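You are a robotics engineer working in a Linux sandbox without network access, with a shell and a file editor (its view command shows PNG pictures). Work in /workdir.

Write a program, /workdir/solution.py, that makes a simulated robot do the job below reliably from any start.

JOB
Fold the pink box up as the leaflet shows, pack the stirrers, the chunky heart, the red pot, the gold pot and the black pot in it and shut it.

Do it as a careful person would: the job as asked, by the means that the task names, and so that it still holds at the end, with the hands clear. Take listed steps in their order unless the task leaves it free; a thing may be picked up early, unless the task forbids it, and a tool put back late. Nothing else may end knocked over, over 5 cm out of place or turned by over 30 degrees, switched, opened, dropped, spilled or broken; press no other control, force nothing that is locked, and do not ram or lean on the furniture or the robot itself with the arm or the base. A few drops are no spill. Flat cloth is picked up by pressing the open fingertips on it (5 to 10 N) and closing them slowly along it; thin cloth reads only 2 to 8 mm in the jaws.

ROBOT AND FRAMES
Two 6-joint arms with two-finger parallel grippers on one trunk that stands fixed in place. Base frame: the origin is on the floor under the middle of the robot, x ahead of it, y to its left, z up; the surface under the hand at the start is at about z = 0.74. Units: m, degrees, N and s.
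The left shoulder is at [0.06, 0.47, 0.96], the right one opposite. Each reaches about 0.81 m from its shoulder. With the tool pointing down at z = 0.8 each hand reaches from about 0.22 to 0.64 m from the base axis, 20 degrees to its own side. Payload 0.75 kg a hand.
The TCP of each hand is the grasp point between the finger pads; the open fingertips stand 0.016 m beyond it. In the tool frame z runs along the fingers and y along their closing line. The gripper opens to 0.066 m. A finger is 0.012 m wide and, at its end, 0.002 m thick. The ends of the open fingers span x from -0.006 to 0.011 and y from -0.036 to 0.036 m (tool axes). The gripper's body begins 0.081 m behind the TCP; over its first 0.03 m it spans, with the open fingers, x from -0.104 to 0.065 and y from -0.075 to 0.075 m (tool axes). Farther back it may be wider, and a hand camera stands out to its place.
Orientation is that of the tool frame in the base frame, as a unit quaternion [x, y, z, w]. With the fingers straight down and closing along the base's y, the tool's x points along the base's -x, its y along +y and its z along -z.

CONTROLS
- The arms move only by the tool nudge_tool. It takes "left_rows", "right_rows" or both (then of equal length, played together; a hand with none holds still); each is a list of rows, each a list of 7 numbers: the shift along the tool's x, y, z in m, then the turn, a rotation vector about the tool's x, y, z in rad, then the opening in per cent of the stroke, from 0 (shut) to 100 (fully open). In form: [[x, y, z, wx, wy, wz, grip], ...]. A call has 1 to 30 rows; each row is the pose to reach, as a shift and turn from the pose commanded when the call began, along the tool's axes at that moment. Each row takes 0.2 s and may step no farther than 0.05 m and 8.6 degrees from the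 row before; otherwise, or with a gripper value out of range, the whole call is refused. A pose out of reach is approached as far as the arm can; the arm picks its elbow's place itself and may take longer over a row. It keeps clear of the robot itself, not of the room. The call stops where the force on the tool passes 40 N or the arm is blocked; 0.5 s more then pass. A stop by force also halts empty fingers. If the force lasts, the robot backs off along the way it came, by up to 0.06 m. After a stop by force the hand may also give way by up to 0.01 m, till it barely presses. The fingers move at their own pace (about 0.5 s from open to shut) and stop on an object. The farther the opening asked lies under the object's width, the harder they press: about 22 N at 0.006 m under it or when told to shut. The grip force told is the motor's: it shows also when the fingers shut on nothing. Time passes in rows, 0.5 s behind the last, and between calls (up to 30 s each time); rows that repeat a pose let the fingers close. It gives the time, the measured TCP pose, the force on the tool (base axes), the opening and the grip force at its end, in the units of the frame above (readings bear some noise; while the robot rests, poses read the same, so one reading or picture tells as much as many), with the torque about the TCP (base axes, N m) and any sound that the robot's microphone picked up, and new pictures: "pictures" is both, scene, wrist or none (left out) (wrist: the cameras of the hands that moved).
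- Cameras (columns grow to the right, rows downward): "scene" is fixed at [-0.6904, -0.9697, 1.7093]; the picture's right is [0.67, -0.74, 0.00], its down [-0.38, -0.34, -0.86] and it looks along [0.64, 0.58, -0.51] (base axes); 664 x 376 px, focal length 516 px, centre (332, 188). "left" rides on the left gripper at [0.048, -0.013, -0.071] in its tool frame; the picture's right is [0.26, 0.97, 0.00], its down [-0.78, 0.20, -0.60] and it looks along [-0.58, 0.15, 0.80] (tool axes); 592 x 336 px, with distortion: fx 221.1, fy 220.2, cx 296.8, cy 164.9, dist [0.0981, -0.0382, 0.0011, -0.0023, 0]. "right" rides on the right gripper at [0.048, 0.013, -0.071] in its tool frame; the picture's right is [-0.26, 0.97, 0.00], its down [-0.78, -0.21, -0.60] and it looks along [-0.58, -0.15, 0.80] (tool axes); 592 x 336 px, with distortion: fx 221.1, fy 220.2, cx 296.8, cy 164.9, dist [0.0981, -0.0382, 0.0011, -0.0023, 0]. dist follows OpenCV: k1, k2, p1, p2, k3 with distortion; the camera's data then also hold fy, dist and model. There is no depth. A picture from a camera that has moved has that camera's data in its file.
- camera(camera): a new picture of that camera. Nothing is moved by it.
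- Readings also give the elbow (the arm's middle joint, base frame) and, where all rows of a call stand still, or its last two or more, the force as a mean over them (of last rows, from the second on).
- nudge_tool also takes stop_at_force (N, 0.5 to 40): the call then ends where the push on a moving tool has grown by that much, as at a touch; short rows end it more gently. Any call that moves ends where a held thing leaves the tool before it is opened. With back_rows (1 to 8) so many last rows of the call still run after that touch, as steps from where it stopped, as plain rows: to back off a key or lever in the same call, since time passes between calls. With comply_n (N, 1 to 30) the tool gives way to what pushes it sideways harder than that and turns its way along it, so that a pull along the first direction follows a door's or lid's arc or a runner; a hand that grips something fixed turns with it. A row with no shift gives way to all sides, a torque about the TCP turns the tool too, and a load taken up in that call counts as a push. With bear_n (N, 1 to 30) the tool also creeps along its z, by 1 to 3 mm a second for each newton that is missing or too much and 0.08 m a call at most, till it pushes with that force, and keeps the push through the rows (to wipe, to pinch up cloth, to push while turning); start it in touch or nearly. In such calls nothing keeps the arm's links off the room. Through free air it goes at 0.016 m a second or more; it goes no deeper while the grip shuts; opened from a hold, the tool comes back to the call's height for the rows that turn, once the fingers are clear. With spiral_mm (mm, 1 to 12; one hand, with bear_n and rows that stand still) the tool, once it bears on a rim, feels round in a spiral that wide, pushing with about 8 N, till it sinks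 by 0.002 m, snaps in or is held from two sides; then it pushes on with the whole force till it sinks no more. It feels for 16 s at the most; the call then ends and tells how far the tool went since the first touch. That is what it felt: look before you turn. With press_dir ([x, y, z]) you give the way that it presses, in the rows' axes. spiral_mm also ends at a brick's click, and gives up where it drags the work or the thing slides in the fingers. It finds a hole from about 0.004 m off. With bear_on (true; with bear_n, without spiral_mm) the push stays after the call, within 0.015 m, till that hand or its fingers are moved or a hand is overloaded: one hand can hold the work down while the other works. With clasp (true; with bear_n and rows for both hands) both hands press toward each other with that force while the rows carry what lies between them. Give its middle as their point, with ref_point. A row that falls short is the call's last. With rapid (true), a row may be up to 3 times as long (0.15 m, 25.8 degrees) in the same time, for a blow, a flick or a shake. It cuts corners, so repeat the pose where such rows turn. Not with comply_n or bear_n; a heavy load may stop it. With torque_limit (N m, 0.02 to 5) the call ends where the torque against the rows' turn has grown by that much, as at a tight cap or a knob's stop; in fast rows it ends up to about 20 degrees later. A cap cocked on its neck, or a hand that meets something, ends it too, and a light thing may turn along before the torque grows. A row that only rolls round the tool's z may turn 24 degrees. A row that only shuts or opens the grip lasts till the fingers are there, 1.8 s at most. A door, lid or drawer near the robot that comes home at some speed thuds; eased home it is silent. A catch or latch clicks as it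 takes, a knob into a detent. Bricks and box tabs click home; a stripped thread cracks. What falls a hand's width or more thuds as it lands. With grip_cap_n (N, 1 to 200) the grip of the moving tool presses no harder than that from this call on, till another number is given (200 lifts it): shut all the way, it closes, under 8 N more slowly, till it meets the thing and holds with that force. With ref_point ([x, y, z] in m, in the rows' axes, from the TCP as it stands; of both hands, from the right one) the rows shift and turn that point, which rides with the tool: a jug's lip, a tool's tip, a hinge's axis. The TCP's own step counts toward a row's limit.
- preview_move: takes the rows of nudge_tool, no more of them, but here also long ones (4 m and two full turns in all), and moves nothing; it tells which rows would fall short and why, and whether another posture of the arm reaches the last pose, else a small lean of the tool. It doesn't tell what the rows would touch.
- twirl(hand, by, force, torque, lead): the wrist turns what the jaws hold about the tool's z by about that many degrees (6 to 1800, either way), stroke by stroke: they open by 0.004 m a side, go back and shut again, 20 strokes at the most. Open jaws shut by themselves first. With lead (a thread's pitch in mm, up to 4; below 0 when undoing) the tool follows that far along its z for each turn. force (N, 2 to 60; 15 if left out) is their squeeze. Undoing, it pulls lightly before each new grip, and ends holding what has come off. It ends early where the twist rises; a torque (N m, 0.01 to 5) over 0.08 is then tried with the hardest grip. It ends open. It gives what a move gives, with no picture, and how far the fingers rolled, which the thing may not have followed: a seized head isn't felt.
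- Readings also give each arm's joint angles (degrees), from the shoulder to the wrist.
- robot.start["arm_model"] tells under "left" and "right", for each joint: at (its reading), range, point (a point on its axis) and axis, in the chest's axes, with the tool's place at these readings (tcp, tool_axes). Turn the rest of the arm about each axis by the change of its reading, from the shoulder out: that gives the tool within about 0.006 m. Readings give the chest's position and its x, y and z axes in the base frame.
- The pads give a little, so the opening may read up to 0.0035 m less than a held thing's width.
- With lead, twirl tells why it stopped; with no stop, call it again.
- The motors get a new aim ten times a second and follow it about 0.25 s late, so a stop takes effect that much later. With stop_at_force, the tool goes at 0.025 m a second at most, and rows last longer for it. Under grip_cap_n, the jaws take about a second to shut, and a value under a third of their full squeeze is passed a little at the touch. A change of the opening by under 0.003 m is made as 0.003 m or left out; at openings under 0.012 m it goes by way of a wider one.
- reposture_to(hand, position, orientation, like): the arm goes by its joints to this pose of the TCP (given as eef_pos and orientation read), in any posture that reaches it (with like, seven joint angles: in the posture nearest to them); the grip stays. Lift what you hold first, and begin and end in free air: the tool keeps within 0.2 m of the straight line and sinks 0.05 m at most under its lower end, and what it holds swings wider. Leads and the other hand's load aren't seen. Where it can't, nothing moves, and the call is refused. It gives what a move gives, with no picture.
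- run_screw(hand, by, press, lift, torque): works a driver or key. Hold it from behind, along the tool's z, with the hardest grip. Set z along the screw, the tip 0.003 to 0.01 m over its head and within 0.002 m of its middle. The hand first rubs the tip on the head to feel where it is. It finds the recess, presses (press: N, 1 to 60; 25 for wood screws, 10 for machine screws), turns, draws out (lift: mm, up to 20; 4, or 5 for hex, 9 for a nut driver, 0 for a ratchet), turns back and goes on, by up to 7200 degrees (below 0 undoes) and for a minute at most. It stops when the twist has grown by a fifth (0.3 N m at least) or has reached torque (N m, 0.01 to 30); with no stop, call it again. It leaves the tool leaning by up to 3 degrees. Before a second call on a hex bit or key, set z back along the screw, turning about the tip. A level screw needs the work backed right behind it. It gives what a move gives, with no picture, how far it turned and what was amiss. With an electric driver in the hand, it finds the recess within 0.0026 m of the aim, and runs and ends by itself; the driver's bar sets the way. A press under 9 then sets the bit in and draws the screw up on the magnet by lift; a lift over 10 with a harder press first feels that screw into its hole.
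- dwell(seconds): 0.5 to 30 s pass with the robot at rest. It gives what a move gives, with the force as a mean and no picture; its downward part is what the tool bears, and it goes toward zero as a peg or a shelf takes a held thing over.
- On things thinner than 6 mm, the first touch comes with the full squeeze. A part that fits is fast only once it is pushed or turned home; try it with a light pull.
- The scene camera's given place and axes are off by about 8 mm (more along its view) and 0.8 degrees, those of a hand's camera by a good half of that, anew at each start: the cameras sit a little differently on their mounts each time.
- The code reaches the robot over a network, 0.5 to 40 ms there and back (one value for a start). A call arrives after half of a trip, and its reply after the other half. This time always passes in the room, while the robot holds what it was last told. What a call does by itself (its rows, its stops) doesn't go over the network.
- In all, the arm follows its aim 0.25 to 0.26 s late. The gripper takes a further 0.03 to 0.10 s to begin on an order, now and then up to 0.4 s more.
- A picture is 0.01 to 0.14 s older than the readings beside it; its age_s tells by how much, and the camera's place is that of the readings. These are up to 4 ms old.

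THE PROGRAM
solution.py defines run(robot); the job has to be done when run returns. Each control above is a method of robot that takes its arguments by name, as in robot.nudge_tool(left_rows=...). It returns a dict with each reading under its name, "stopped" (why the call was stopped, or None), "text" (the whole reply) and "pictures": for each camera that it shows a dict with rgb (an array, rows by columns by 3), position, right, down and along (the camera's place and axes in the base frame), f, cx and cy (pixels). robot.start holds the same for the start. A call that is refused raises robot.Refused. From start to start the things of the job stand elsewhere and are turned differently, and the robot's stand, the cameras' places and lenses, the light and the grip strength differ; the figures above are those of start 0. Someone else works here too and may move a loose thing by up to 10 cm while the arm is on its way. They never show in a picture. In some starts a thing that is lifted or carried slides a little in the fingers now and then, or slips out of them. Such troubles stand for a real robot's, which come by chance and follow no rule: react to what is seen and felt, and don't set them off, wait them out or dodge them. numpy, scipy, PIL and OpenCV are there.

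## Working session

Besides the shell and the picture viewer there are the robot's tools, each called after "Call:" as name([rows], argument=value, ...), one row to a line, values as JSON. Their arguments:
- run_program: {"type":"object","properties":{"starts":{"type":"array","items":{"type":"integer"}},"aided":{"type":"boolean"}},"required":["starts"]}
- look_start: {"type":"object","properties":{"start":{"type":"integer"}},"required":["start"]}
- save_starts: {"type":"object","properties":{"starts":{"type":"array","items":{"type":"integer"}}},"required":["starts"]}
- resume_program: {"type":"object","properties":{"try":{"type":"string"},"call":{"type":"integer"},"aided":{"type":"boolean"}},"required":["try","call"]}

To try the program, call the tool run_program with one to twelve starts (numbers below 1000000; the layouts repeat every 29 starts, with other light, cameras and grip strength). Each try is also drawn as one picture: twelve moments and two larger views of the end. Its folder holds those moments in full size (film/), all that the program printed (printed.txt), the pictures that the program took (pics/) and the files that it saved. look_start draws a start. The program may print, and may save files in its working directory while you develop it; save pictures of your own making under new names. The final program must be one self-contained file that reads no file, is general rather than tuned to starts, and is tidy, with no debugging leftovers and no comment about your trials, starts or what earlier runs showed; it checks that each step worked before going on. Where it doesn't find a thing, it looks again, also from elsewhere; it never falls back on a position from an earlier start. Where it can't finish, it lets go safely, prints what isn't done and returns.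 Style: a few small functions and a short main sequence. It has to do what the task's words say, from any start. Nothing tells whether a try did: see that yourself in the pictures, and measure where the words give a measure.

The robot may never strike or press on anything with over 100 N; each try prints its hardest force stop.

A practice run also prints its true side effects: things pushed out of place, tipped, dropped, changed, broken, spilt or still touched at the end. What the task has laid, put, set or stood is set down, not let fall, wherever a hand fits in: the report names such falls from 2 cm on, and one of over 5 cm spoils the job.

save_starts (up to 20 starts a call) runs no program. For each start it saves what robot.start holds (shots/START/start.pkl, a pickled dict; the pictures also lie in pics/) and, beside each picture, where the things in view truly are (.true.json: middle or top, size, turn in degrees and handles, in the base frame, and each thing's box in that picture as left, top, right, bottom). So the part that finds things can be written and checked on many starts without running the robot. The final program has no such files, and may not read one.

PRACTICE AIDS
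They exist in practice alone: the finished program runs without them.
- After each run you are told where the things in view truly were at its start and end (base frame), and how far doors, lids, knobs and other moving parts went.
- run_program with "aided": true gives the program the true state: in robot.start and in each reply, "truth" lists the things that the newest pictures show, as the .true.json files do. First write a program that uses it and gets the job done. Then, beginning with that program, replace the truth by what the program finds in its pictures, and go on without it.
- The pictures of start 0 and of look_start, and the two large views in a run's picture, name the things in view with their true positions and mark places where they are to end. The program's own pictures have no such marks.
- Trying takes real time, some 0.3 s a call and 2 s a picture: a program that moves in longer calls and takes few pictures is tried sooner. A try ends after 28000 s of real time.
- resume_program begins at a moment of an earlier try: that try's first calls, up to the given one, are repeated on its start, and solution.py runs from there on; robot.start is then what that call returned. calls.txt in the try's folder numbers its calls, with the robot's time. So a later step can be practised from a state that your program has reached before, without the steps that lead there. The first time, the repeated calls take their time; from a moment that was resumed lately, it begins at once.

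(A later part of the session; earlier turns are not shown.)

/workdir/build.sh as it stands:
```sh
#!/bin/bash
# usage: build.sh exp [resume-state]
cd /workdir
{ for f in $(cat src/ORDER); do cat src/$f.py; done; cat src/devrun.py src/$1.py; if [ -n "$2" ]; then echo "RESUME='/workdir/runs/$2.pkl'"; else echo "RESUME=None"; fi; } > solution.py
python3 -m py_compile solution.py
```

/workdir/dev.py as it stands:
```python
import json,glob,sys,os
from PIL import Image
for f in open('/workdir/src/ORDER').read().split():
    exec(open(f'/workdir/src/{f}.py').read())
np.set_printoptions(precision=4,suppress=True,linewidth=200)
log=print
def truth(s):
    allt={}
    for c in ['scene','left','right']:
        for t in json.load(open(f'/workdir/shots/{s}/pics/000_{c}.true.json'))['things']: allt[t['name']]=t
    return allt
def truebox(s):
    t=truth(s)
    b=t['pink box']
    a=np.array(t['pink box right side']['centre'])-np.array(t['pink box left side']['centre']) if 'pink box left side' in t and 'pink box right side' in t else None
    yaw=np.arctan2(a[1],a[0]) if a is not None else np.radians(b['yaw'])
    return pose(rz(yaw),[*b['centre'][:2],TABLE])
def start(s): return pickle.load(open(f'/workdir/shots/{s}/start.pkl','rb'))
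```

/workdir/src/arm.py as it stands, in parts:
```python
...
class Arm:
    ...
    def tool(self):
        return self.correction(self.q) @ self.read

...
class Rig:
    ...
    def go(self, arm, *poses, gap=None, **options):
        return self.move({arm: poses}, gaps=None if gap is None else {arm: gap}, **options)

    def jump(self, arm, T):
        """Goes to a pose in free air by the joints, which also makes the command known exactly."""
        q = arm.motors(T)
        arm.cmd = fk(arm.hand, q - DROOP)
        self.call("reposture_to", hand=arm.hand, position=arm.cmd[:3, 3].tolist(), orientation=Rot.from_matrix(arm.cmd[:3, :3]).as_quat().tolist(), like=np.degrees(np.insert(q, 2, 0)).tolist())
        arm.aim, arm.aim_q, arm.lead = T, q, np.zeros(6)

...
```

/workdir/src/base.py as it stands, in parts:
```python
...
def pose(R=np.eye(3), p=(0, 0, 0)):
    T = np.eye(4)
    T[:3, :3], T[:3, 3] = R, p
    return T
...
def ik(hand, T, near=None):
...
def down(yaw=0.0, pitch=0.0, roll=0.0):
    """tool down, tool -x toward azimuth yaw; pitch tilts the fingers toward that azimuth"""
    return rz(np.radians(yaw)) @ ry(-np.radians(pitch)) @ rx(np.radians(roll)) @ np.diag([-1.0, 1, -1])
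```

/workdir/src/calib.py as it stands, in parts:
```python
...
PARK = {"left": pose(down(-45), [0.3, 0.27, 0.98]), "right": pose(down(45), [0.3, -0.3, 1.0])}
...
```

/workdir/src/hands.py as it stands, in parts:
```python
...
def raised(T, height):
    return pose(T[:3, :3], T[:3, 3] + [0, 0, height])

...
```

```bash
cd /workdir; D=$(ls -d runs/*_start* | tail -1); echo $D; cat $D/log.txt; ls $D/pics/*.png | tail -20
```

```text
runs/008_start11
[ 46.2116  40.6261 103.7609  80.7879  27.7156  54.8412]
L above tip [ 21.7 -62.1   9.7] aim [ 20.  -60.   17.6] F [-5.3  5.7  8.1]
[25]  ([0.345, -0.037, 0.741], 166.0, 0) 
L press tip [ 23.1 -47.6   6.7] aim [ 20.  -60.   -5.4] F [-8.9  9.7 24.3]
[26]  ([0.346, -0.039, 0.741], 166.0, 0) 
[ 38.3822  56.0541  57.6917   9.9138  73.5215 144.4881]
R above tip [-154.4   44.5    3.7] aim [-156.   40.   15.] F [2.  0.4 2.5]
[28]  ([0.346, -0.039, 0.741], 166.0, 0) 
R down tip [-155.2   44.     1. ] aim [-156.   40.   -2.] F [-5.6 -5.2 18.7]
[30]  ([0.346, -0.039, 0.741], 166.0, 0) 
R in tip [-154.3   44.     1.1] aim [-144.   40.   -1.] F [12.3  5.4  5. ]
[32]  ([0.346, -0.039, 0.741], 166.0, 0) 
arc 10 tip [-148.7   45.2    1.1] aim [-142.8   40.     9.2] F [11.6  5.5 -2.7]
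[34]  ([0.346, -0.04, 0.741], 166.0, 0) 
arc 20 tip [-147.3   48.2    3.4] aim [-140.7   40.    17.1] F [15.7  8.3 -6.9]
[36]  ([0.345, -0.04, 0.741], 165.0, 0) LS=2
arc 40 tip [-129.6   46.7   16. ] aim [-132.5   40.    31.2] F [15.4 10.8 -4.8]
[38]  ([0.344, -0.041, 0.741], 164.0, 0) 
SNAP a 38
arc 60 tip [-114.8   44.6   22.2] aim [-116.5   40.    35.6] F [12.1 10.6 -4.5]
[40]  ([0.344, -0.041, 0.741], 164.0, 0) 
arc 90 tip [-94.6  44.1  23.7] aim [-96.5  40.   37. ] F [11.9  9.5 -5.8]
[42]  ([0.344, -0.041, 0.741], 164.0, 0) 
back tip [-158.    46.    12.4] aim [-162.3   40.    24.9] F [-14.  -10.8   3.2]
[44]  ([0.344, -0.041, 0.741], 164.0, 0) 
dwell tip [-158.8   45.7   12.3] aim [-162.3   40.    24.9] F [-12.   -8.9   2.4]
[45]  ([0.344, -0.041, 0.741], 164.0, 0) 
arc 120 tip [-76.6  43.9  19.4] aim [-78.5  40.   32.2] F [12.7  9.8 -4.3]
[48]  ([0.344, -0.041, 0.741], 164.0, 0) 
back tip [-138.1   45.6   41.8] aim [-141.5   40.    54.6] F [-13.1  -9.6   1.9]
[50]  ([0.344, -0.041, 0.741], 164.0, 0) 
dwell tip [-138.6   45.2   41.9] aim [-141.5   40.    54.6] F [-12.4  -9.2   1.3]
[51]  ([0.344, -0.041, 0.741], 164.0, 0) 
arc 150 tip [-64.   43.8   9.8] aim [-65.3  40.   19. ] F [1.8 1.4 3. ]
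[54]  ([0.345, -0.042, 0.741], 164.0, 0) 
back tip [-105.3   44.7   57.8] aim [-108.7   40.    69.9] F [-11.6  -9.7   1.2]
[56]  ([0.345, -0.042, 0.741], 164.0, 0) 
dwell tip [-105.9   44.6   57.9] aim [-108.7   40.    69.9] F [-11.   -8.4   2.3]
[57]  ([0.345, -0.042, 0.741], 164.0, 0) 
real 43 cpu 1
runs/008_start11/pics/036_right.png
runs/008_start11/pics/038_right.png
runs/008_start11/pics/040_right.png
runs/008_start11/pics/042_right.png
runs/008_start11/pics/045_right.png
runs/008_start11/pics/047_right.png
runs/008_start11/pics/049_right.png
runs/008_start11/pics/052_left.png
runs/008_start11/pics/054_left.png
runs/008_start11/pics/059_left.png
runs/008_start11/pics/062_left.png
runs/008_start11/pics/067_left.png
runs/008_start11/pics/069_left.png
```

```bash
cd /workdir; python3 - <<'E'
exec(open('dev.py').read())
H=pickle.load(open('runs/007_start11/hist.pkl','rb'))
for n,name,r in H:
    if name=='reposture_to': print({k:v for k,v in r.items() if k not in('truth','text')})
print(open('runs/007_start11/calls.txt').read()[:300])
import __main__
import types,sys
E
python3 - <<'E'
import pickletools
b=open('/workdir/runs/007_start11/state_cal.pkl','rb').read();print(b[:80])
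E
cat > src/e5.py <<'E'
def experiment(rig):
    L,R=rig.arms
    def show(tag,a):
        log(tag,a.hand,np.degrees(a.q-ik(a.hand,a.cmd)).round(1),np.degrees(a.q-a.aim_q).round(1),((a.tool()-a.aim)[:3,3]*1e3).round(1))
    for a,s in((R,-1),(L,1)):
        T=pose(down(-40*s),[0.35,0.15*s,0.92])
        rig.go(a,raised(T,-0.02));show('go',a)
        rig.go(a,raised(T,0.02));show('go',a)
        rig.jump(a,raised(T,0.1));show('jump',a)
        rig.go(a,a.aim);show('stay',a)
        rig.go(a,raised(T,-0.02));show('go',a)
        rig.go(a,raised(T,0.02));show('go',a)
        rig.jump(a,raised(T,-0.05));show('jump',a)
        rig.go(a,a.aim);show('stay',a)
        rig.go(a,raised(T,-0.02));show('go',a)
        rig.go(a,raised(T,0.02));show('go',a)
        rig.go(a,raised(T,-0.02));show('go',a)
        rig.go(a,PARK[a.hand])
E
./build.sh e5
```

```text
{'stopped': None, 'time': 1.9, 'left_eef_pos': [0.3197, 0.3064, 1.0609], 'left_orientation': [0.0, 1.0, 0.005, -0.009], 'left_contact_force': [-0.1, 0.5, 1.0], 'left_wrist_torque': [-0.08, 0.08, -0.02], 'left_finger_gap': 0.066, 'left_gripper_force': 0.1, 'left_joint angles': [32.2, -9.1, 0.0, 100.1, 0.0, 90.3, 32.2], 'left_elbow': [0.0692, 0.4642, 1.2662], 'right_eef_pos': [0.2991, -0.0673, 0.9609], 'right_orientation': [0.001, 0.997, -0.014, -0.075], 'right_contact_force': [8.5, 13.9, 1.3], 'right_wrist_torque': [-0.13, -0.02, -0.13], 'right_finger_gap': 0.066, 'right_gripper_force': 0.0, 'right_joint angles': [56.6, 27.6, 0.0, 70.1, 6.4, 88.4, 56.1], 'right_elbow': [0.1661, -0.3102, 1.198], 'chest position': [-0.0, 0.0, 0.96], 'chest axes': [[1.0, 0.0, 0.0], [0.0, 1.0, 0.0], [0.0, 0.0, 1.0]]}
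{'stopped': None, 'time': 21.8, 'left_eef_pos': [0.3719, 0.1205, 0.9421], 'left_orientation': [0.606, 0.795, 0.003, -0.012], 'left_contact_force': [-8.3, 10.2, -1.3], 'left_wrist_torque': [0.03, 0.14, 0.1], 'left_finger_gap': 0.066, 'left_gripper_force': 0.1, 'left_joint angles': [48.3, 24.9, 0.0, 77.6, -0.1, 78.9, -26.3], 'left_elbow': [0.1798, 0.3349, 1.2071], 'right_eef_pos': [0.2932, -0.2978, 0.9942], 'right_orientation': [-0.344, 0.939, 0.007, -0.024], 'right_contact_force': [-7.5, -2.9, -4.4], 'right_wrist_torque': [0.1, -0.05, -0.16], 'right_finger_gap': 0.066, 'right_gripper_force': 0.1, 'right_joint angles': [35.4, -9.9, 0.0, 113.8, 1.5, 78.6, -5.3], 'right_elbow': [0.0661, -0.4661, 1.266], 'chest position': [-0.0, 0.0, 0.96], 'chest axes': [[1.0, 0.0, 0.0], [0.0, 1.0, 0.0], [0.0, 0.0, 1.0]]}
1 1.9 s reposture_to
2 1.9 s camera
3 4.8 s nudge_tool
4 4.8 s camera
5 9.5 s nudge_tool
6 9.5 s camera
7 12.2 s nudge_tool
8 12.2 s camera
9 15.2 s nudge_tool
10 15.2 s camera
11 17.9 s nudge_tool
12 17.9 s camera
13 20.3 s nudge_tool
14 21.8 s reposture_to
15 21.8 s camera
16 25.1 s nudge_tool
17 
b'\x80\x04\x95~(\x00\x00\x00\x00\x00\x00(K\x18\x8c\n<run_path>\x94\x8c\x03Rig\x94\x93\x94)\x81\x94}\x94(\x8c\x05robot\x94N\x8c\x05reply\x94}\x94(\x8c\x07stopped\x94N\x8c\x04text\x94X'
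```

Call:
run_program(starts=[11])

```text
start 11: the program ran to its end; ended at 27 s after 24 calls; force stops 0; side effects: none; picture: runs/009_start11/film.png
truly, at the start (base frame, m): pink box middle [0.345, -0.037, 0.741], turned 166.0 degrees; stirrers middle [0.307, 0.361, 0.748], turned 99.0 degrees; pink box inside top [0.344, -0.039, 0.743], turned 166.0 degrees; chunky heart middle [0.427, 0.291, 0.749], turned -54.0 degrees; red pot middle [0.362, 0.205, 0.755], turned 173.0 degrees; gold pot middle [0.585, 0.246, 0.755], turned 53.0 degrees; black pot middle [0.507, 0.189, 0.755], turned -34.0 degrees; pink box right side middle [0.226, -0.008, 0.741], turned to 0.0 degrees (shut 90.0, open 0.0); pink box right front ear middle [0.254, 0.101, 0.741], turned to -0.0 degrees (shut 90.0, open 0.0); pink box front wall middle [0.372, 0.072, 0.741], turned to -0.0 degrees (shut 90.0, open 0.0); pink box right back ear middle [0.199, -0.116, 0.741], turned to 0.0 degrees (shut 90.0, open 0.0); pink box back wall middle [0.318, -0.146, 0.741], turned to -0.0 degrees (shut 90.0, open 0.0); pink box wall top middle [0.379, 0.1, 0.741], turned to -0.0 degrees (shut 90.0, open 0.0); pink box inner wall middle [0.386, 0.127, 0.741], turned to -0.0 degrees (shut 90.0, open 0.0); pink box left side middle [0.463, -0.067, 0.741], turned to 0.0 degrees (shut 90.0, open 0.0); pink box left front ear middle [0.49, 0.042, 0.741], turned to -0.0 degrees (shut 90.0, open 0.0)
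truly, at the end (base frame, m): pink box middle [0.345, -0.037, 0.741], turned 166.0 degrees; stirrers middle [0.307, 0.361, 0.748], turned 99.0 degrees; pink box inside top [0.344, -0.039, 0.743], turned 166.0 degrees; chunky heart middle [0.427, 0.291, 0.749], turned -54.0 degrees; red pot middle [0.362, 0.205, 0.755], turned 173.0 degrees; gold pot middle [0.585, 0.246, 0.755], turned 53.0 degrees; black pot middle [0.507, 0.189, 0.755], turned -34.0 degrees; pink box lid middle [0.292, -0.25, 0.741], turned to -0.0 degrees (shut 90.0, open 0.0); pink box lid flap middle [0.267, -0.349, 0.741], turned to 0.0 degrees (shut 90.0, open 0.0); pink box left lid wing middle [0.399, -0.28, 0.741], turned to 0.0 degrees (shut 90.0, open 0.0); pink box inner wall middle [0.386, 0.127, 0.741], turned to -0.0 degrees (shut 90.0, open 0.0); pink box right lid wing middle [0.182, -0.226, 0.741], turned to 0.0 degrees (shut 90.0, open 0.0); pink box back wall middle [0.318, -0.146, 0.741], turned to -0.0 degrees (shut 90.0, open 0.0); pink box wall top middle [0.379, 0.1, 0.741], turned to -0.0 degrees (shut 90.0, open 0.0); pink box left back ear middle [0.436, -0.175, 0.741], turned to 0.0 degrees (shut 90.0, open 0.0); pink box front wall middle [0.372, 0.072, 0.741], turned to -0.0 degrees (shut 90.0, open 0.0)
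truly, parts that move: pink box right side turns from 90 (shut) to 0 (open) degrees: 0 at the start, 0 to 0 on the way, 0 at the end; pink box right front ear turns from 90 (shut) to 0 (open) degrees: -0 at the start, -0 to -0 on the way, -0 at the end; pink box front wall turns from 90 (shut) to 0 (open) degrees: -0 at the start, -0 to -0 on the way, -0 at the end; pink box right back ear turns from 90 (shut) to 0 (open) degrees: 0 at the start, 0 to 0 on the way, 0 at the end; pink box back wall turns from 90 (shut) to 0 (open) degrees: -0 at the start, -0 to -0 on the way, -0 at the end; pink box wall top turns from 90 (shut) to 0 (open) degrees: -0 at the start, -0 to -0 on the way, -0 at the end; pink box inner wall turns from 90 (shut) to 0 (open) degrees: -0 at the start, -0 to -0 on the way, -0 at the end; pink box left side turns from 90 (shut) to 0 (open) degrees: 0 at the start, 0 to 0 on the way, 0 at the end
```

```bash
cd /workdir; echo 'cd /workdir; D=$(ls -d runs/*_start* | tail -1); echo $D; cat $D/log.txt' > last.sh; chmod +x last.sh; ./last.sh
```

```text
runs/009_start11
go right [ 0.1  0.6 -0.4  0.3  0.3  0.3] [-0.1  0.  -0.5  0.3  0.4 -0. ] [0.9 1.9 2.7]
go right [0.1 0.6 0.4 0.4 0.3 0.1] [-0.1  0.  -0.3  0.4  0.7 -0.2] [-0.9 -0.2  1.4]
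jump right [-0.   1.5  1.4  0.3 -0.5 -0.2] [-0.   1.5  1.   0.3 -0.3 -0.2] [ -1.4  -0.7 -16.3]
stay right [-0.   1.5  1.3  0.3 -0.4 -0.2] [-0.   1.5  0.9  0.3 -0.2 -0.2] [ -1.5  -0.8 -15.9]
go right [-0.1  0.3  0.1  0.1  0.2 -0.2] [-0.1  0.9 -0.   0.1  0.3 -0.2] [-1.1 -1.8 -6.9]
go right [-0.1  1.5  1.4  0.1 -0.3 -0.2] [-0.1  0.9  0.7  0.1  0.1 -0.2] [-2.4 -3.1 -9.9]
jump right [-0.1  0.1  0.4  0.1 -0.1 -0.2] [-0.1  0.1  0.   0.1  0.1 -0.2] [ 0.4 -0.4 -1. ]
stay right [-0.1  0.2  0.4  0.1 -0.2 -0.2] [-0.1  0.2  0.   0.1 -0.  -0.2] [ 0.5 -0.6 -1.8]
go right [-0.1  1.6  1.5 -0.  -0.5 -0.2] [-0.1  0.9  0.8  0.  -0.1 -0.2] [ -2.8  -4.2 -10.3]
go right [-0.1  1.5  1.5 -0.  -0.4 -0.2] [-0.1  0.9  0.8  0.  -0.  -0.2] [ -2.3  -3.6 -10.3]
go right [-0.1  0.4 -0.1 -0.1  0.4 -0.2] [-0.1  1.  -0.2 -0.1  0.5 -0.2] [-0.1 -1.6 -6.4]
go left [-0.3 -0.3  0.3 -0.2  0.8  0.4] [-0.1  0.3 -0.4 -0.2  0.9  0.1] [ 0.5  1.1 -0.4]
go left [-0.2  0.8  0.8 -0.3  0.   0. ] [-0.   0.2  0.1 -0.3  0.4 -0.3] [ 0.   2.1 -1.9]
jump left [-0.   1.6  1.3 -0.2 -0.3 -0.3] [-0.   1.6  0.9 -0.2 -0.1 -0.3] [ -0.6   2.2 -16.5]
stay left [-0.   1.6  1.1 -0.2 -0.1 -0.3] [-0.   1.6  0.7 -0.2  0.1 -0.3] [ -0.1   1.7 -15.1]
go left [-0.1  0.6 -0.5  0.1  0.2 -0.3] [-0.1  1.2 -0.6  0.1  0.3 -0.3] [ 1.  -0.7 -6.5]
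go left [-0.   1.9  0.6 -0.1  0.  -0.3] [-0.   1.3 -0.1 -0.1  0.4 -0.3] [-0.3  1.3 -9.1]
jump left [-0.1  0.4 -0.1  0.   0.3 -0.3] [-0.1  0.4 -0.5  0.   0.5 -0.3] [ 1.1 -0.4 -0.7]
stay left [-0.1  0.4 -0.1  0.   0.3 -0.3] [-0.1  0.4 -0.5  0.   0.5 -0.3] [ 1.1 -0.4 -1.2]
go left [-0.   2.   0.9 -0.   0.  -0.3] [-0.   1.3  0.2  0.   0.4 -0.3] [ -2.    3.1 -10.8]
go left [-0.   1.9  1.  -0.  -0.1 -0.3] [-0.   1.3  0.3  0.   0.3 -0.3] [ -1.8   2.3 -11.2]
go left [-0.1  0.5 -0.1 -0.   0.2 -0.3] [-0.1  1.1 -0.2  0.   0.3 -0.3] [ 0.   1.2 -7.4]
real 12 cpu 1
```

```bash
cd /workdir; cat build.sh; cat src/ORDER; wc -l src/*.py; cat src/base.py src/cam.py
```

```text
#!/bin/bash
# usage: build.sh exp [resume-state]
cd /workdir
{ for f in $(cat src/ORDER); do cat src/$f.py; done; cat src/devrun.py src/$1.py; if [ -n "$2" ]; then echo "RESUME='/workdir/runs/$2.pkl'"; else echo "RESUME=None"; fi; } > solution.py
python3 -m py_compile solution.py
base cam arm calib hands
  155 src/arm.py
   70 src/base.py
  193 src/calib.py
   25 src/cam.py
   55 src/devrun.py
   37 src/e1.py
   28 src/e2.py
    7 src/e3.py
   27 src/e4.py
   18 src/e5.py
   19 src/hands.py
  634 total
import time, pickle
import cv2
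import numpy as np
from scipy import ndimage
from scipy.spatial.transform import Rotation as Rot

HANDS = ("left", "right")
SIGN = {"left": -1.0, "right": 1.0}
TABLE = 0.74
UPPER, FORE, HAND = np.hypot(0.0594, 0.3), 0.3, 0.2
UPPER_LEAN = np.arctan2(0.0594, 0.3)
TOOL0 = np.array([[0, 0, 1.0], [0, 1, 0], [-1, 0, 0]])
LIMITS = np.radians([[-175, 175], [-104, 70], [2, 178], [-175, 175], [-105, 126], [-175, 175]])

def rx(a):
    c, s = np.cos(a), np.sin(a)
    return np.array([[1, 0, 0], [0, c, -s], [0, s, c]])
def ry(a):
    c, s = np.cos(a), np.sin(a)
    return np.array([[c, 0, s], [0, 1, 0], [-s, 0, c]])
def rz(a):
    c, s = np.cos(a), np.sin(a)
    return np.array([[c, -s, 0], [s, c, 0], [0, 0, 1]])
def unit(v):
    v = np.asarray(v, float)
    return v / np.linalg.norm(v)
def pose(R=np.eye(3), p=(0, 0, 0)):
    T = np.eye(4)
    T[:3, :3], T[:3, 3] = R, p
    return T
def inv(T):
    return pose(T[:3, :3].T, -T[:3, :3].T @ T[:3, 3])
def apply(T, pts):
    return np.asarray(pts, float) @ T[:3, :3].T + T[:3, 3]
def rotvec(R):
    return Rot.from_matrix(R).as_rotvec()
def rotmat(v):
    return cv2.Rodrigues(np.asarray(v, float))[0]
def shoulder(hand):
    return np.array([0.06, -0.47 * SIGN[hand], 0.96])

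def fk(hand, q):
    s = SIGN[hand]
    R = rz(s * q[0])
    elbow = shoulder(hand) + R @ ry(q[1] + UPPER_LEAN)[:, 2] * UPPER
    R = R @ ry(q[1] + q[2] - np.pi / 2)
    wrist = elbow + R[:, 0] * FORE
    R = R @ rx(s * q[3]) @ ry(q[4]) @ rx(s * q[5])
    return pose(R @ TOOL0, wrist + R[:, 0] * HAND)

def ik(hand, T, near=None):
    s = SIGN[hand]
    w = T[:3, 3] - HAND * T[:3, 2] - shoulder(hand)
    d = np.linalg.norm(w)
    if d > UPPER + FORE - 1e-4:
        return None
    yaw = np.arctan2(w[1], w[0])
    line = np.arctan2(np.hypot(w[0], w[1]), w[2])
    q2 = line - np.arccos((UPPER**2 + d * d - FORE**2) / (2 * UPPER * d)) - UPPER_LEAN
    fore = line + np.arccos((FORE**2 + d * d - UPPER**2) / (2 * FORE * d))
    M = (rz(yaw) @ ry(fore - np.pi / 2)).T @ T[:3, :3] @ TOOL0.T
    q4, q5, q6 = np.arctan2(M[1, 0], -M[2, 0]), np.arccos(np.clip(M[0, 0], -1, 1)), np.arctan2(M[0, 1], M[0, 2])
    return np.array([s * yaw, q2, fore - q2, s * q4, q5, s * q6])

def joints(reply, hand):
    return np.radians(np.delete(reply[hand + "_joint angles"], 2))

def down(yaw=0.0, pitch=0.0, roll=0.0):
    """tool down, tool -x toward azimuth yaw; pitch tilts the fingers toward that azimuth"""
    return rz(np.radians(yaw)) @ ry(-np.radians(pitch)) @ rx(np.radians(roll)) @ np.diag([-1.0, 1, -1])

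def cam_pose(pic):
    R = np.column_stack([pic["right"], pic["down"], pic["along"]])
    u, _, vt = np.linalg.svd(R)
    return pose(u @ vt, pic["position"])

def project(pic, pts):
    """Pixels of points given in the camera's frame."""
    z = np.maximum(pts[..., 2], 1e-4)
    x, y = pts[..., 0] / z, pts[..., 1] / z
    if "dist" in pic:
        k1, k2, p1, p2, k3 = pic["dist"]
        r2 = np.minimum(x * x + y * y, 2.6)
        k = 1 + r2 * (k1 + r2 * (k2 + r2 * k3))
        x, y = x * k + 2 * p1 * x * y + p2 * (r2 + 2 * x * x), y * k + p1 * (r2 + 2 * y * y) + 2 * p2 * x * y
    return np.stack([pic["f"] * x + pic["cx"], pic.get("fy", pic["f"]) * y + pic["cy"]], -1)

def top_view(pic, T, xs, ys, z=0.0):
    """The picture resampled on the plane z of the frame in which the camera has the pose T."""
    X, Y = np.meshgrid(xs, ys)
    pts = apply(inv(T), np.stack([X, Y, np.full_like(X, z)], -1))
    uv = project(pic, pts).astype(np.float32)
    h, w = pic["rgb"].shape[:2]
    ok = (pts[..., 2] > 0.02) & (uv[..., 0] > 1) & (uv[..., 0] < w - 2) & (uv[..., 1] > 1) & (uv[..., 1] < h - 2)
    return cv2.remap(pic["rgb"], uv[..., 0], uv[..., 1], cv2.INTER_LINEAR), ok
```

```bash
cd /workdir; cat src/arm.py src/hands.py src/devrun.py src/e4.py src/e5.py src/e3.py
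```

```text
# ---------------------------------------------------------------- arms
STROKE = 0.066
TIP = np.array([0.004, 0.0, 0.016])
FRICTION = np.radians([0.22, 0.62, 0.3, 0.1, 0.15, 0.35])
DROOP = np.radians([0, 0, 0.4, 0, -0.2, 0])

class Trouble(Exception):
    """A step that cannot be carried out."""

def twist(x):
    return pose(rotmat(x[:3]), x[3:6])

def blend(A, B, t):
    return pose(A[:3, :3] @ rotmat(t * rotvec(A[:3, :3].T @ B[:3, :3])), A[:3, 3] + t * (B[:3, 3] - A[:3, 3]))

def apart(A, B):
    return np.linalg.norm(A[:3, 3] - B[:3, 3]), np.linalg.norm(rotvec(A[:3, :3].T @ B[:3, :3]))

def read_pose(reply, hand):
    return pose(Rot.from_quat(reply[hand + "_orientation"]).as_matrix(), reply[hand + "_eef_pos"])

def leverage(hand, q):
    """How far the weight of the arm acts from the shoulder, the elbow and the wrist."""
    fore = np.sin(q[1] + q[2])
    wrist = fore * np.cos(q[4]) + np.cos(q[1] + q[2]) * np.sin(q[4]) * np.cos(q[3])
    return np.array([0, 0.5 * np.sin(q[1] + UPPER_LEAN) + 0.5 * fore - 0.8, fore - 0.9, 0, wrist, 0])

def true_joints(hand, q, error):
    return q + error[:6] + np.array([0, error[6], error[7], 0, error[8], 0]) * leverage(hand, q)

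class Arm:
    """One arm: its calibration, its last command and its last reading."""

    def __init__(self, hand, start):
        self.hand = hand
        self.error = np.zeros(15)
        self.mount = inv(read_pose(start, hand)) @ cam_pose(start["pictures"][hand])
        self.grip = STROKE
        self.note(start)
        self.restart()

    def note(self, reply):
        self.read, self.q = read_pose(reply, self.hand), joints(reply, self.hand)
        self.gap = reply[self.hand + "_finger_gap"]
        self.force = np.array(reply[self.hand + "_contact_force"])

    def restart(self):
        """The command has been set to the measured pose."""
        self.cmd, self.aim, self.aim_q, self.lead = self.read, self.tool(), self.q, np.zeros(6)

    def correction(self, q, error=None):
        return fk(self.hand, true_joints(self.hand, q, self.error if error is None else error)) @ inv(fk(self.hand, q))

    def tool(self):
        return self.correction(self.q) @ self.read

    def motors(self, T):
        q = ik(self.hand, T)
        if q is not None:
            q = q - (true_joints(self.hand, q - self.error[:6], self.error) - q + self.error[:6])
        return q

    def reaches(self, T, margin=0.04):
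        q = self.motors(T)
        return q is not None and bool(np.all(q > LIMITS[:, 0] + margin) and np.all(q < LIMITS[:, 1] - margin)) and q[2] > 0.3 and q[4] > 0.12

    def commands(self, path):
        """Commanded poses for a path of true poses, leading each joint by its friction."""
        out = []
        for T in path:
            q = self.motors(T)
            if q is None:
                raise Trouble(f"the {self.hand} arm does not reach {T[:3, 3].round(3)}")
            self.lead = np.clip(self.lead + (q - self.aim_q) / np.radians(0.15), -1, 1)
            self.aim, self.aim_q = T, q
            out.append(fk(self.hand, q + self.lead * FRICTION - DROOP))
        return out

class Rig:
    """The robot with both arms."""

    def __init__(self, robot):
        self.robot = robot
        self.reply = robot.start
        self.left, self.right = self.arms = [Arm(hand, robot.start) for hand in HANDS]

    def call(self, name, **args):
        self.reply = getattr(self.robot, name)(**args)
        for arm in self.arms:
            if arm.hand + "_eef_pos" in self.reply:
                arm.note(self.reply)
        return self.reply

    def send(self, plans, **options):
        """Plays lists of (commanded pose, opening), one per arm; tells whether they ran to their end."""
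        count = max(len(p) for p in plans.values())
        for first in range(0, count, 30):
            args = {}
            for arm, plan in plans.items():
                part = (plan + plan[-1:] * count)[first:min(first + 30, count)]
                steps = [(inv(arm.cmd) @ T, gap) for T, gap in part]
                args[arm.hand + "_rows"] = [[*map(float, D[:3, 3]), *map(float, rotvec(D[:3, :3])), float(np.clip(100 * gap / STROKE, 0, 100))] for D, gap in steps]
                arm.cmd, arm.grip = part[-1]
            if self.call("nudge_tool", **args, **options)["stopped"]:
                for arm in plans:
                    arm.restart()
                return False
        return True

    def move(self, paths, speed=0.03, gaps=None, **options):
        """Leads the arms through their lists of true poses, at most `speed` metres a row."""
        legs = max(len(p) for p in paths.values())
        ways = {arm: [arm.aim] + list(p) + list(p[-1:]) * (legs - len(p)) for arm, p in paths.items()}
        dense = {arm: [] for arm in ways}
        for i in range(legs):
            spans = [apart(w[i], w[i + 1]) for w in ways.values()]
            n = int(max(max(d / min(speed, 0.034), a / min(0.115, 12 * speed)) for d, a in spans)) + 1
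            for arm, w in ways.items():
                dense[arm] += [blend(w[i], w[i + 1], (k + 1) / n) for k in range(n)]
        return self.send({arm: [(T, (gaps or {}).get(arm, arm.grip)) for T in arm.commands(p)] for arm, p in dense.items()}, **options)

    def go(self, arm, *poses, gap=None, **options):
        return self.move({arm: poses}, gaps=None if gap is None else {arm: gap}, **options)

    def jump(self, arm, T):
        """Goes to a pose in free air by the joints, which also makes the command known exactly."""
        q = arm.motors(T)
        arm.cmd = fk(arm.hand, q - DROOP)
        self.call("reposture_to", hand=arm.hand, position=arm.cmd[:3, 3].tolist(), orientation=Rot.from_matrix(arm.cmd[:3, :3]).as_quat().tolist(), like=np.degrees(np.insert(q, 2, 0)).tolist())
        arm.aim, arm.aim_q, arm.lead = T, q, np.zeros(6)

    def look(self, source):
        """A picture with the pose of its camera as the motors tell it."""
        pic = self.call("camera", camera=getattr(source, "hand", source))["pictures"][getattr(source, "hand", source)]
        return View(pic, source if isinstance(source, Arm) else None)

class View:
    def __init__(self, pic, arm):
        self.pic, self.arm, self.told = pic, arm, cam_pose(pic)
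        self.q = None if arm is None else arm.q
        self.gap = None if arm is None else arm.gap
        rgb = pic["rgb"].astype(np.float32)
        self.red, self.value = rgb[..., 0] - rgb[..., 1], rgb.max(2)

    def camera(self, error=None):
        if self.arm is None:
            return self.told @ twist(SCENE_ERROR if error is None else error)
        error = self.arm.error if error is None else error
        return self.arm.correction(self.q, error) @ self.told @ twist(error[9:])

    def pixels(self, T, pts):
        return project(self.pic, apply(inv(T), pts))

SCENE_ERROR = np.zeros(6)

# ---------------------------------------------------------------- hand poses
def hand_at(frame, tip, pointing, closing, offset=0.0):
    """The tool pose that puts a fingertip, `offset` along the closing line from the middle, on a point of the frame."""
    z = unit(pointing)
    y = unit(closing - z * np.dot(closing, z))
    R = np.column_stack([np.cross(y, z), y, z])
    return frame @ pose(R, np.asarray(tip, float) - R @ (TIP + [0, offset, 0]))

def slant(toward, degrees):
    """Down, leaning so that the tip goes toward a level direction."""
    a = np.radians(degrees)
    return np.sin(a) * unit([toward[0], toward[1], 0]) + [0, 0, -np.cos(a)]

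def raised(T, height):
    return pose(T[:3, :3], T[:3, 3] + [0, 0, height])

def tip_of(arm, frame, offset=0.0):
    return apply(inv(frame) @ arm.tool(), TIP + [0, offset, 0])

# ---------------------------------------------------------------- DEV
import os, traceback
LOGF = []
def log(*a):
    LOGF.append(" ".join(str(x) for x in a))
np.set_printoptions(precision=4, suppress=True, linewidth=200)
class Proxy:
    def __init__(s, robot, n=0):
        s.robot, s.n, s.start, s.Refused, s.last, s.hist = robot, n, robot.start, robot.Refused, robot.start, []
    def __getattr__(s, name):
        def f(**kw):
            s.n += 1
            r = s.last = getattr(s.robot, name)(**kw)
            if r.get("stopped"): log("STOP", s.n, r["stopped"][:150])
            for l in r["text"].split("\n"):
                if any(w in l for w in ("sound", "click", "thud", "heard", "short", "clear")): log("  !", s.n, l[:200])
            s.hist.append((s.n, name, {k: v for k, v in r.items() if k != "pictures"}))
            return r
        return f
TRUTH = {}
def tru(rig, tag=""):
    t = rig.robot.last.get("truth") or []
    TRUTH.update({x["name"].replace("pink box ", ""): x for x in t})
    short = lambda n: "".join(w[0] for w in n.split()[2:]).upper() if len(n.split()) > 3 else n.split()[-1]
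    b = TRUTH.get("pink box")
    log(f"[{rig.robot.n}]", tag, b and (b["centre"], b["yaw"], b["tilt"]), " ".join(f"{short(x['name'])}={x['now']:.0f}" for x in sorted(t, key=lambda x: x["name"]) if "now" in x and abs(x["now"]) > 0.6))
def true_box(rig):
    b = TRUTH["pink box"]
    return flat(*b["centre"][:2], np.radians(b["yaw"]))
def snapshot(rig, name, **state):
    robot, rig.robot = rig.robot, None
    pickle.dump((robot.n, rig, SCENE_ERROR, TRUTH, state), open(f"state_{name}.pkl", "wb"))
    rig.robot = robot
    log("SNAP", name, robot.n)
def run(robot):
    import sys, types
    mod = sys.modules.setdefault(Arm.__module__, types.ModuleType(Arm.__module__))
    for k, v in list(globals().items()):
        if isinstance(v, type): setattr(mod, k, v)
    t0 = time.time()
    robot = Proxy(robot)
    try:
        if RESUME:
            robot.n, rig, SCENE_ERROR[:], t, state = pickle.load(open(RESUME, "rb"))
            TRUTH.update(t)
            rig.robot = robot
        else:
            rig, state = Rig(robot), {}
        experiment(rig, **state)
    except Exception:
        log(traceback.format_exc()); print(traceback.format_exc()[-600:])
    log("real", round(time.time() - t0), "cpu", round(time.process_time()))
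    open("log.txt", "w").write("\n".join(LOGF) + "\n")
    pickle.dump(robot.hist, open("hist.pkl", "wb"))
def experiment(rig, box):
    L,R=rig.arms
    X,Y,Z=np.eye(3)
    def show(tag,arm,off=0,pic=None):
        if pic: rig.look(pic)
        log(tag,'tip',(tip_of(arm,box,off)*1e3).round(1),'aim',(apply(inv(box)@arm.aim,TIP+[0,off,0])*1e3).round(1),'F',arm.force)
        tru(rig)
    H=hand_at(box,[0.02,-0.06,CARD],slant([-0.2,1],40),X)
    log(np.degrees(L.motors(H)))
    rig.go(L,raised(H,0.1),raised(H,0.015),gap=0);show('L above',L)
    rig.go(L,raised(H,-0.008),speed=0.005);show('L press',L)
    f=0.033
    def P(x,z,lean=10): return hand_at(box,[x,0.04,z],slant(X,lean),-X,f)
    log(np.degrees(R.motors(P(-0.155,0))))
    rig.go(R,P(-0.156,0.12),P(-0.156,0.015));show('R above',R,f,R)
    rig.go(R,P(-0.156,-0.002),speed=0.004);show('R down',R,f,R)
    rig.go(R,P(-0.144,-0.001),speed=0.003);show('R in',R,f,R)
    def arc(a,r): return P(-0.0965-r*np.cos(np.radians(a)),0.001+r*np.sin(np.radians(a)))
    for a in (10,20,40):
        rig.go(R,arc(a-5,0.047),arc(a,0.047),speed=0.003);show(f'arc {a}',R,f,R)
    snapshot(rig,'a',box=box)
    rig.go(R,arc(50,0.044),arc(60,0.04),speed=0.004);show(f'arc 60',R,f,R)
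    for top in (90,120,150):
        rig.go(R,arc(top-15,0.036),arc(top,0.036),speed=0.005);show(f'arc {top}',R,f,L)
        rig.go(R,arc(top-15,0.038),arc(top-30,0.045),arc(top-45,0.06),arc(top-70,0.07),speed=0.008);show(f'back',R,f,L)
        rig.call('dwell',seconds=3);show('dwell',R,f)
        rig.go(R,arc(20,0.07),arc(20,0.04),*[arc(a,0.036) for a in range(30,top,10)],speed=0.008)
def experiment(rig):
    L,R=rig.arms
    def show(tag,a):
        log(tag,a.hand,np.degrees(a.q-ik(a.hand,a.cmd)).round(1),np.degrees(a.q-a.aim_q).round(1),((a.tool()-a.aim)[:3,3]*1e3).round(1))
    for a,s in((R,-1),(L,1)):
        T=pose(down(-40*s),[0.35,0.15*s,0.92])
        rig.go(a,raised(T,-0.02));show('go',a)
        rig.go(a,raised(T,0.02));show('go',a)
        rig.jump(a,raised(T,0.1));show('jump',a)
        rig.go(a,a.aim);show('stay',a)
        rig.go(a,raised(T,-0.02));show('go',a)
        rig.go(a,raised(T,0.02));show('go',a)
        rig.jump(a,raised(T,-0.05));show('jump',a)
        rig.go(a,a.aim);show('stay',a)
        rig.go(a,raised(T,-0.02));show('go',a)
        rig.go(a,raised(T,0.02));show('go',a)
        rig.go(a,raised(T,-0.02));show('go',a)
        rig.go(a,PARK[a.hand])
def experiment(rig):
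    log(os.getcwd(), os.path.exists('/workdir/NOTES.md'))
    tru(rig)
    box=calibrate(rig)
    log('box',planar(box),planar(true_box(rig)))
    for a in rig.arms: log(np.degrees(a.error[:12]).round(2),a.error[12:]*1e3)
    snapshot(rig,'cal',box=box)
```

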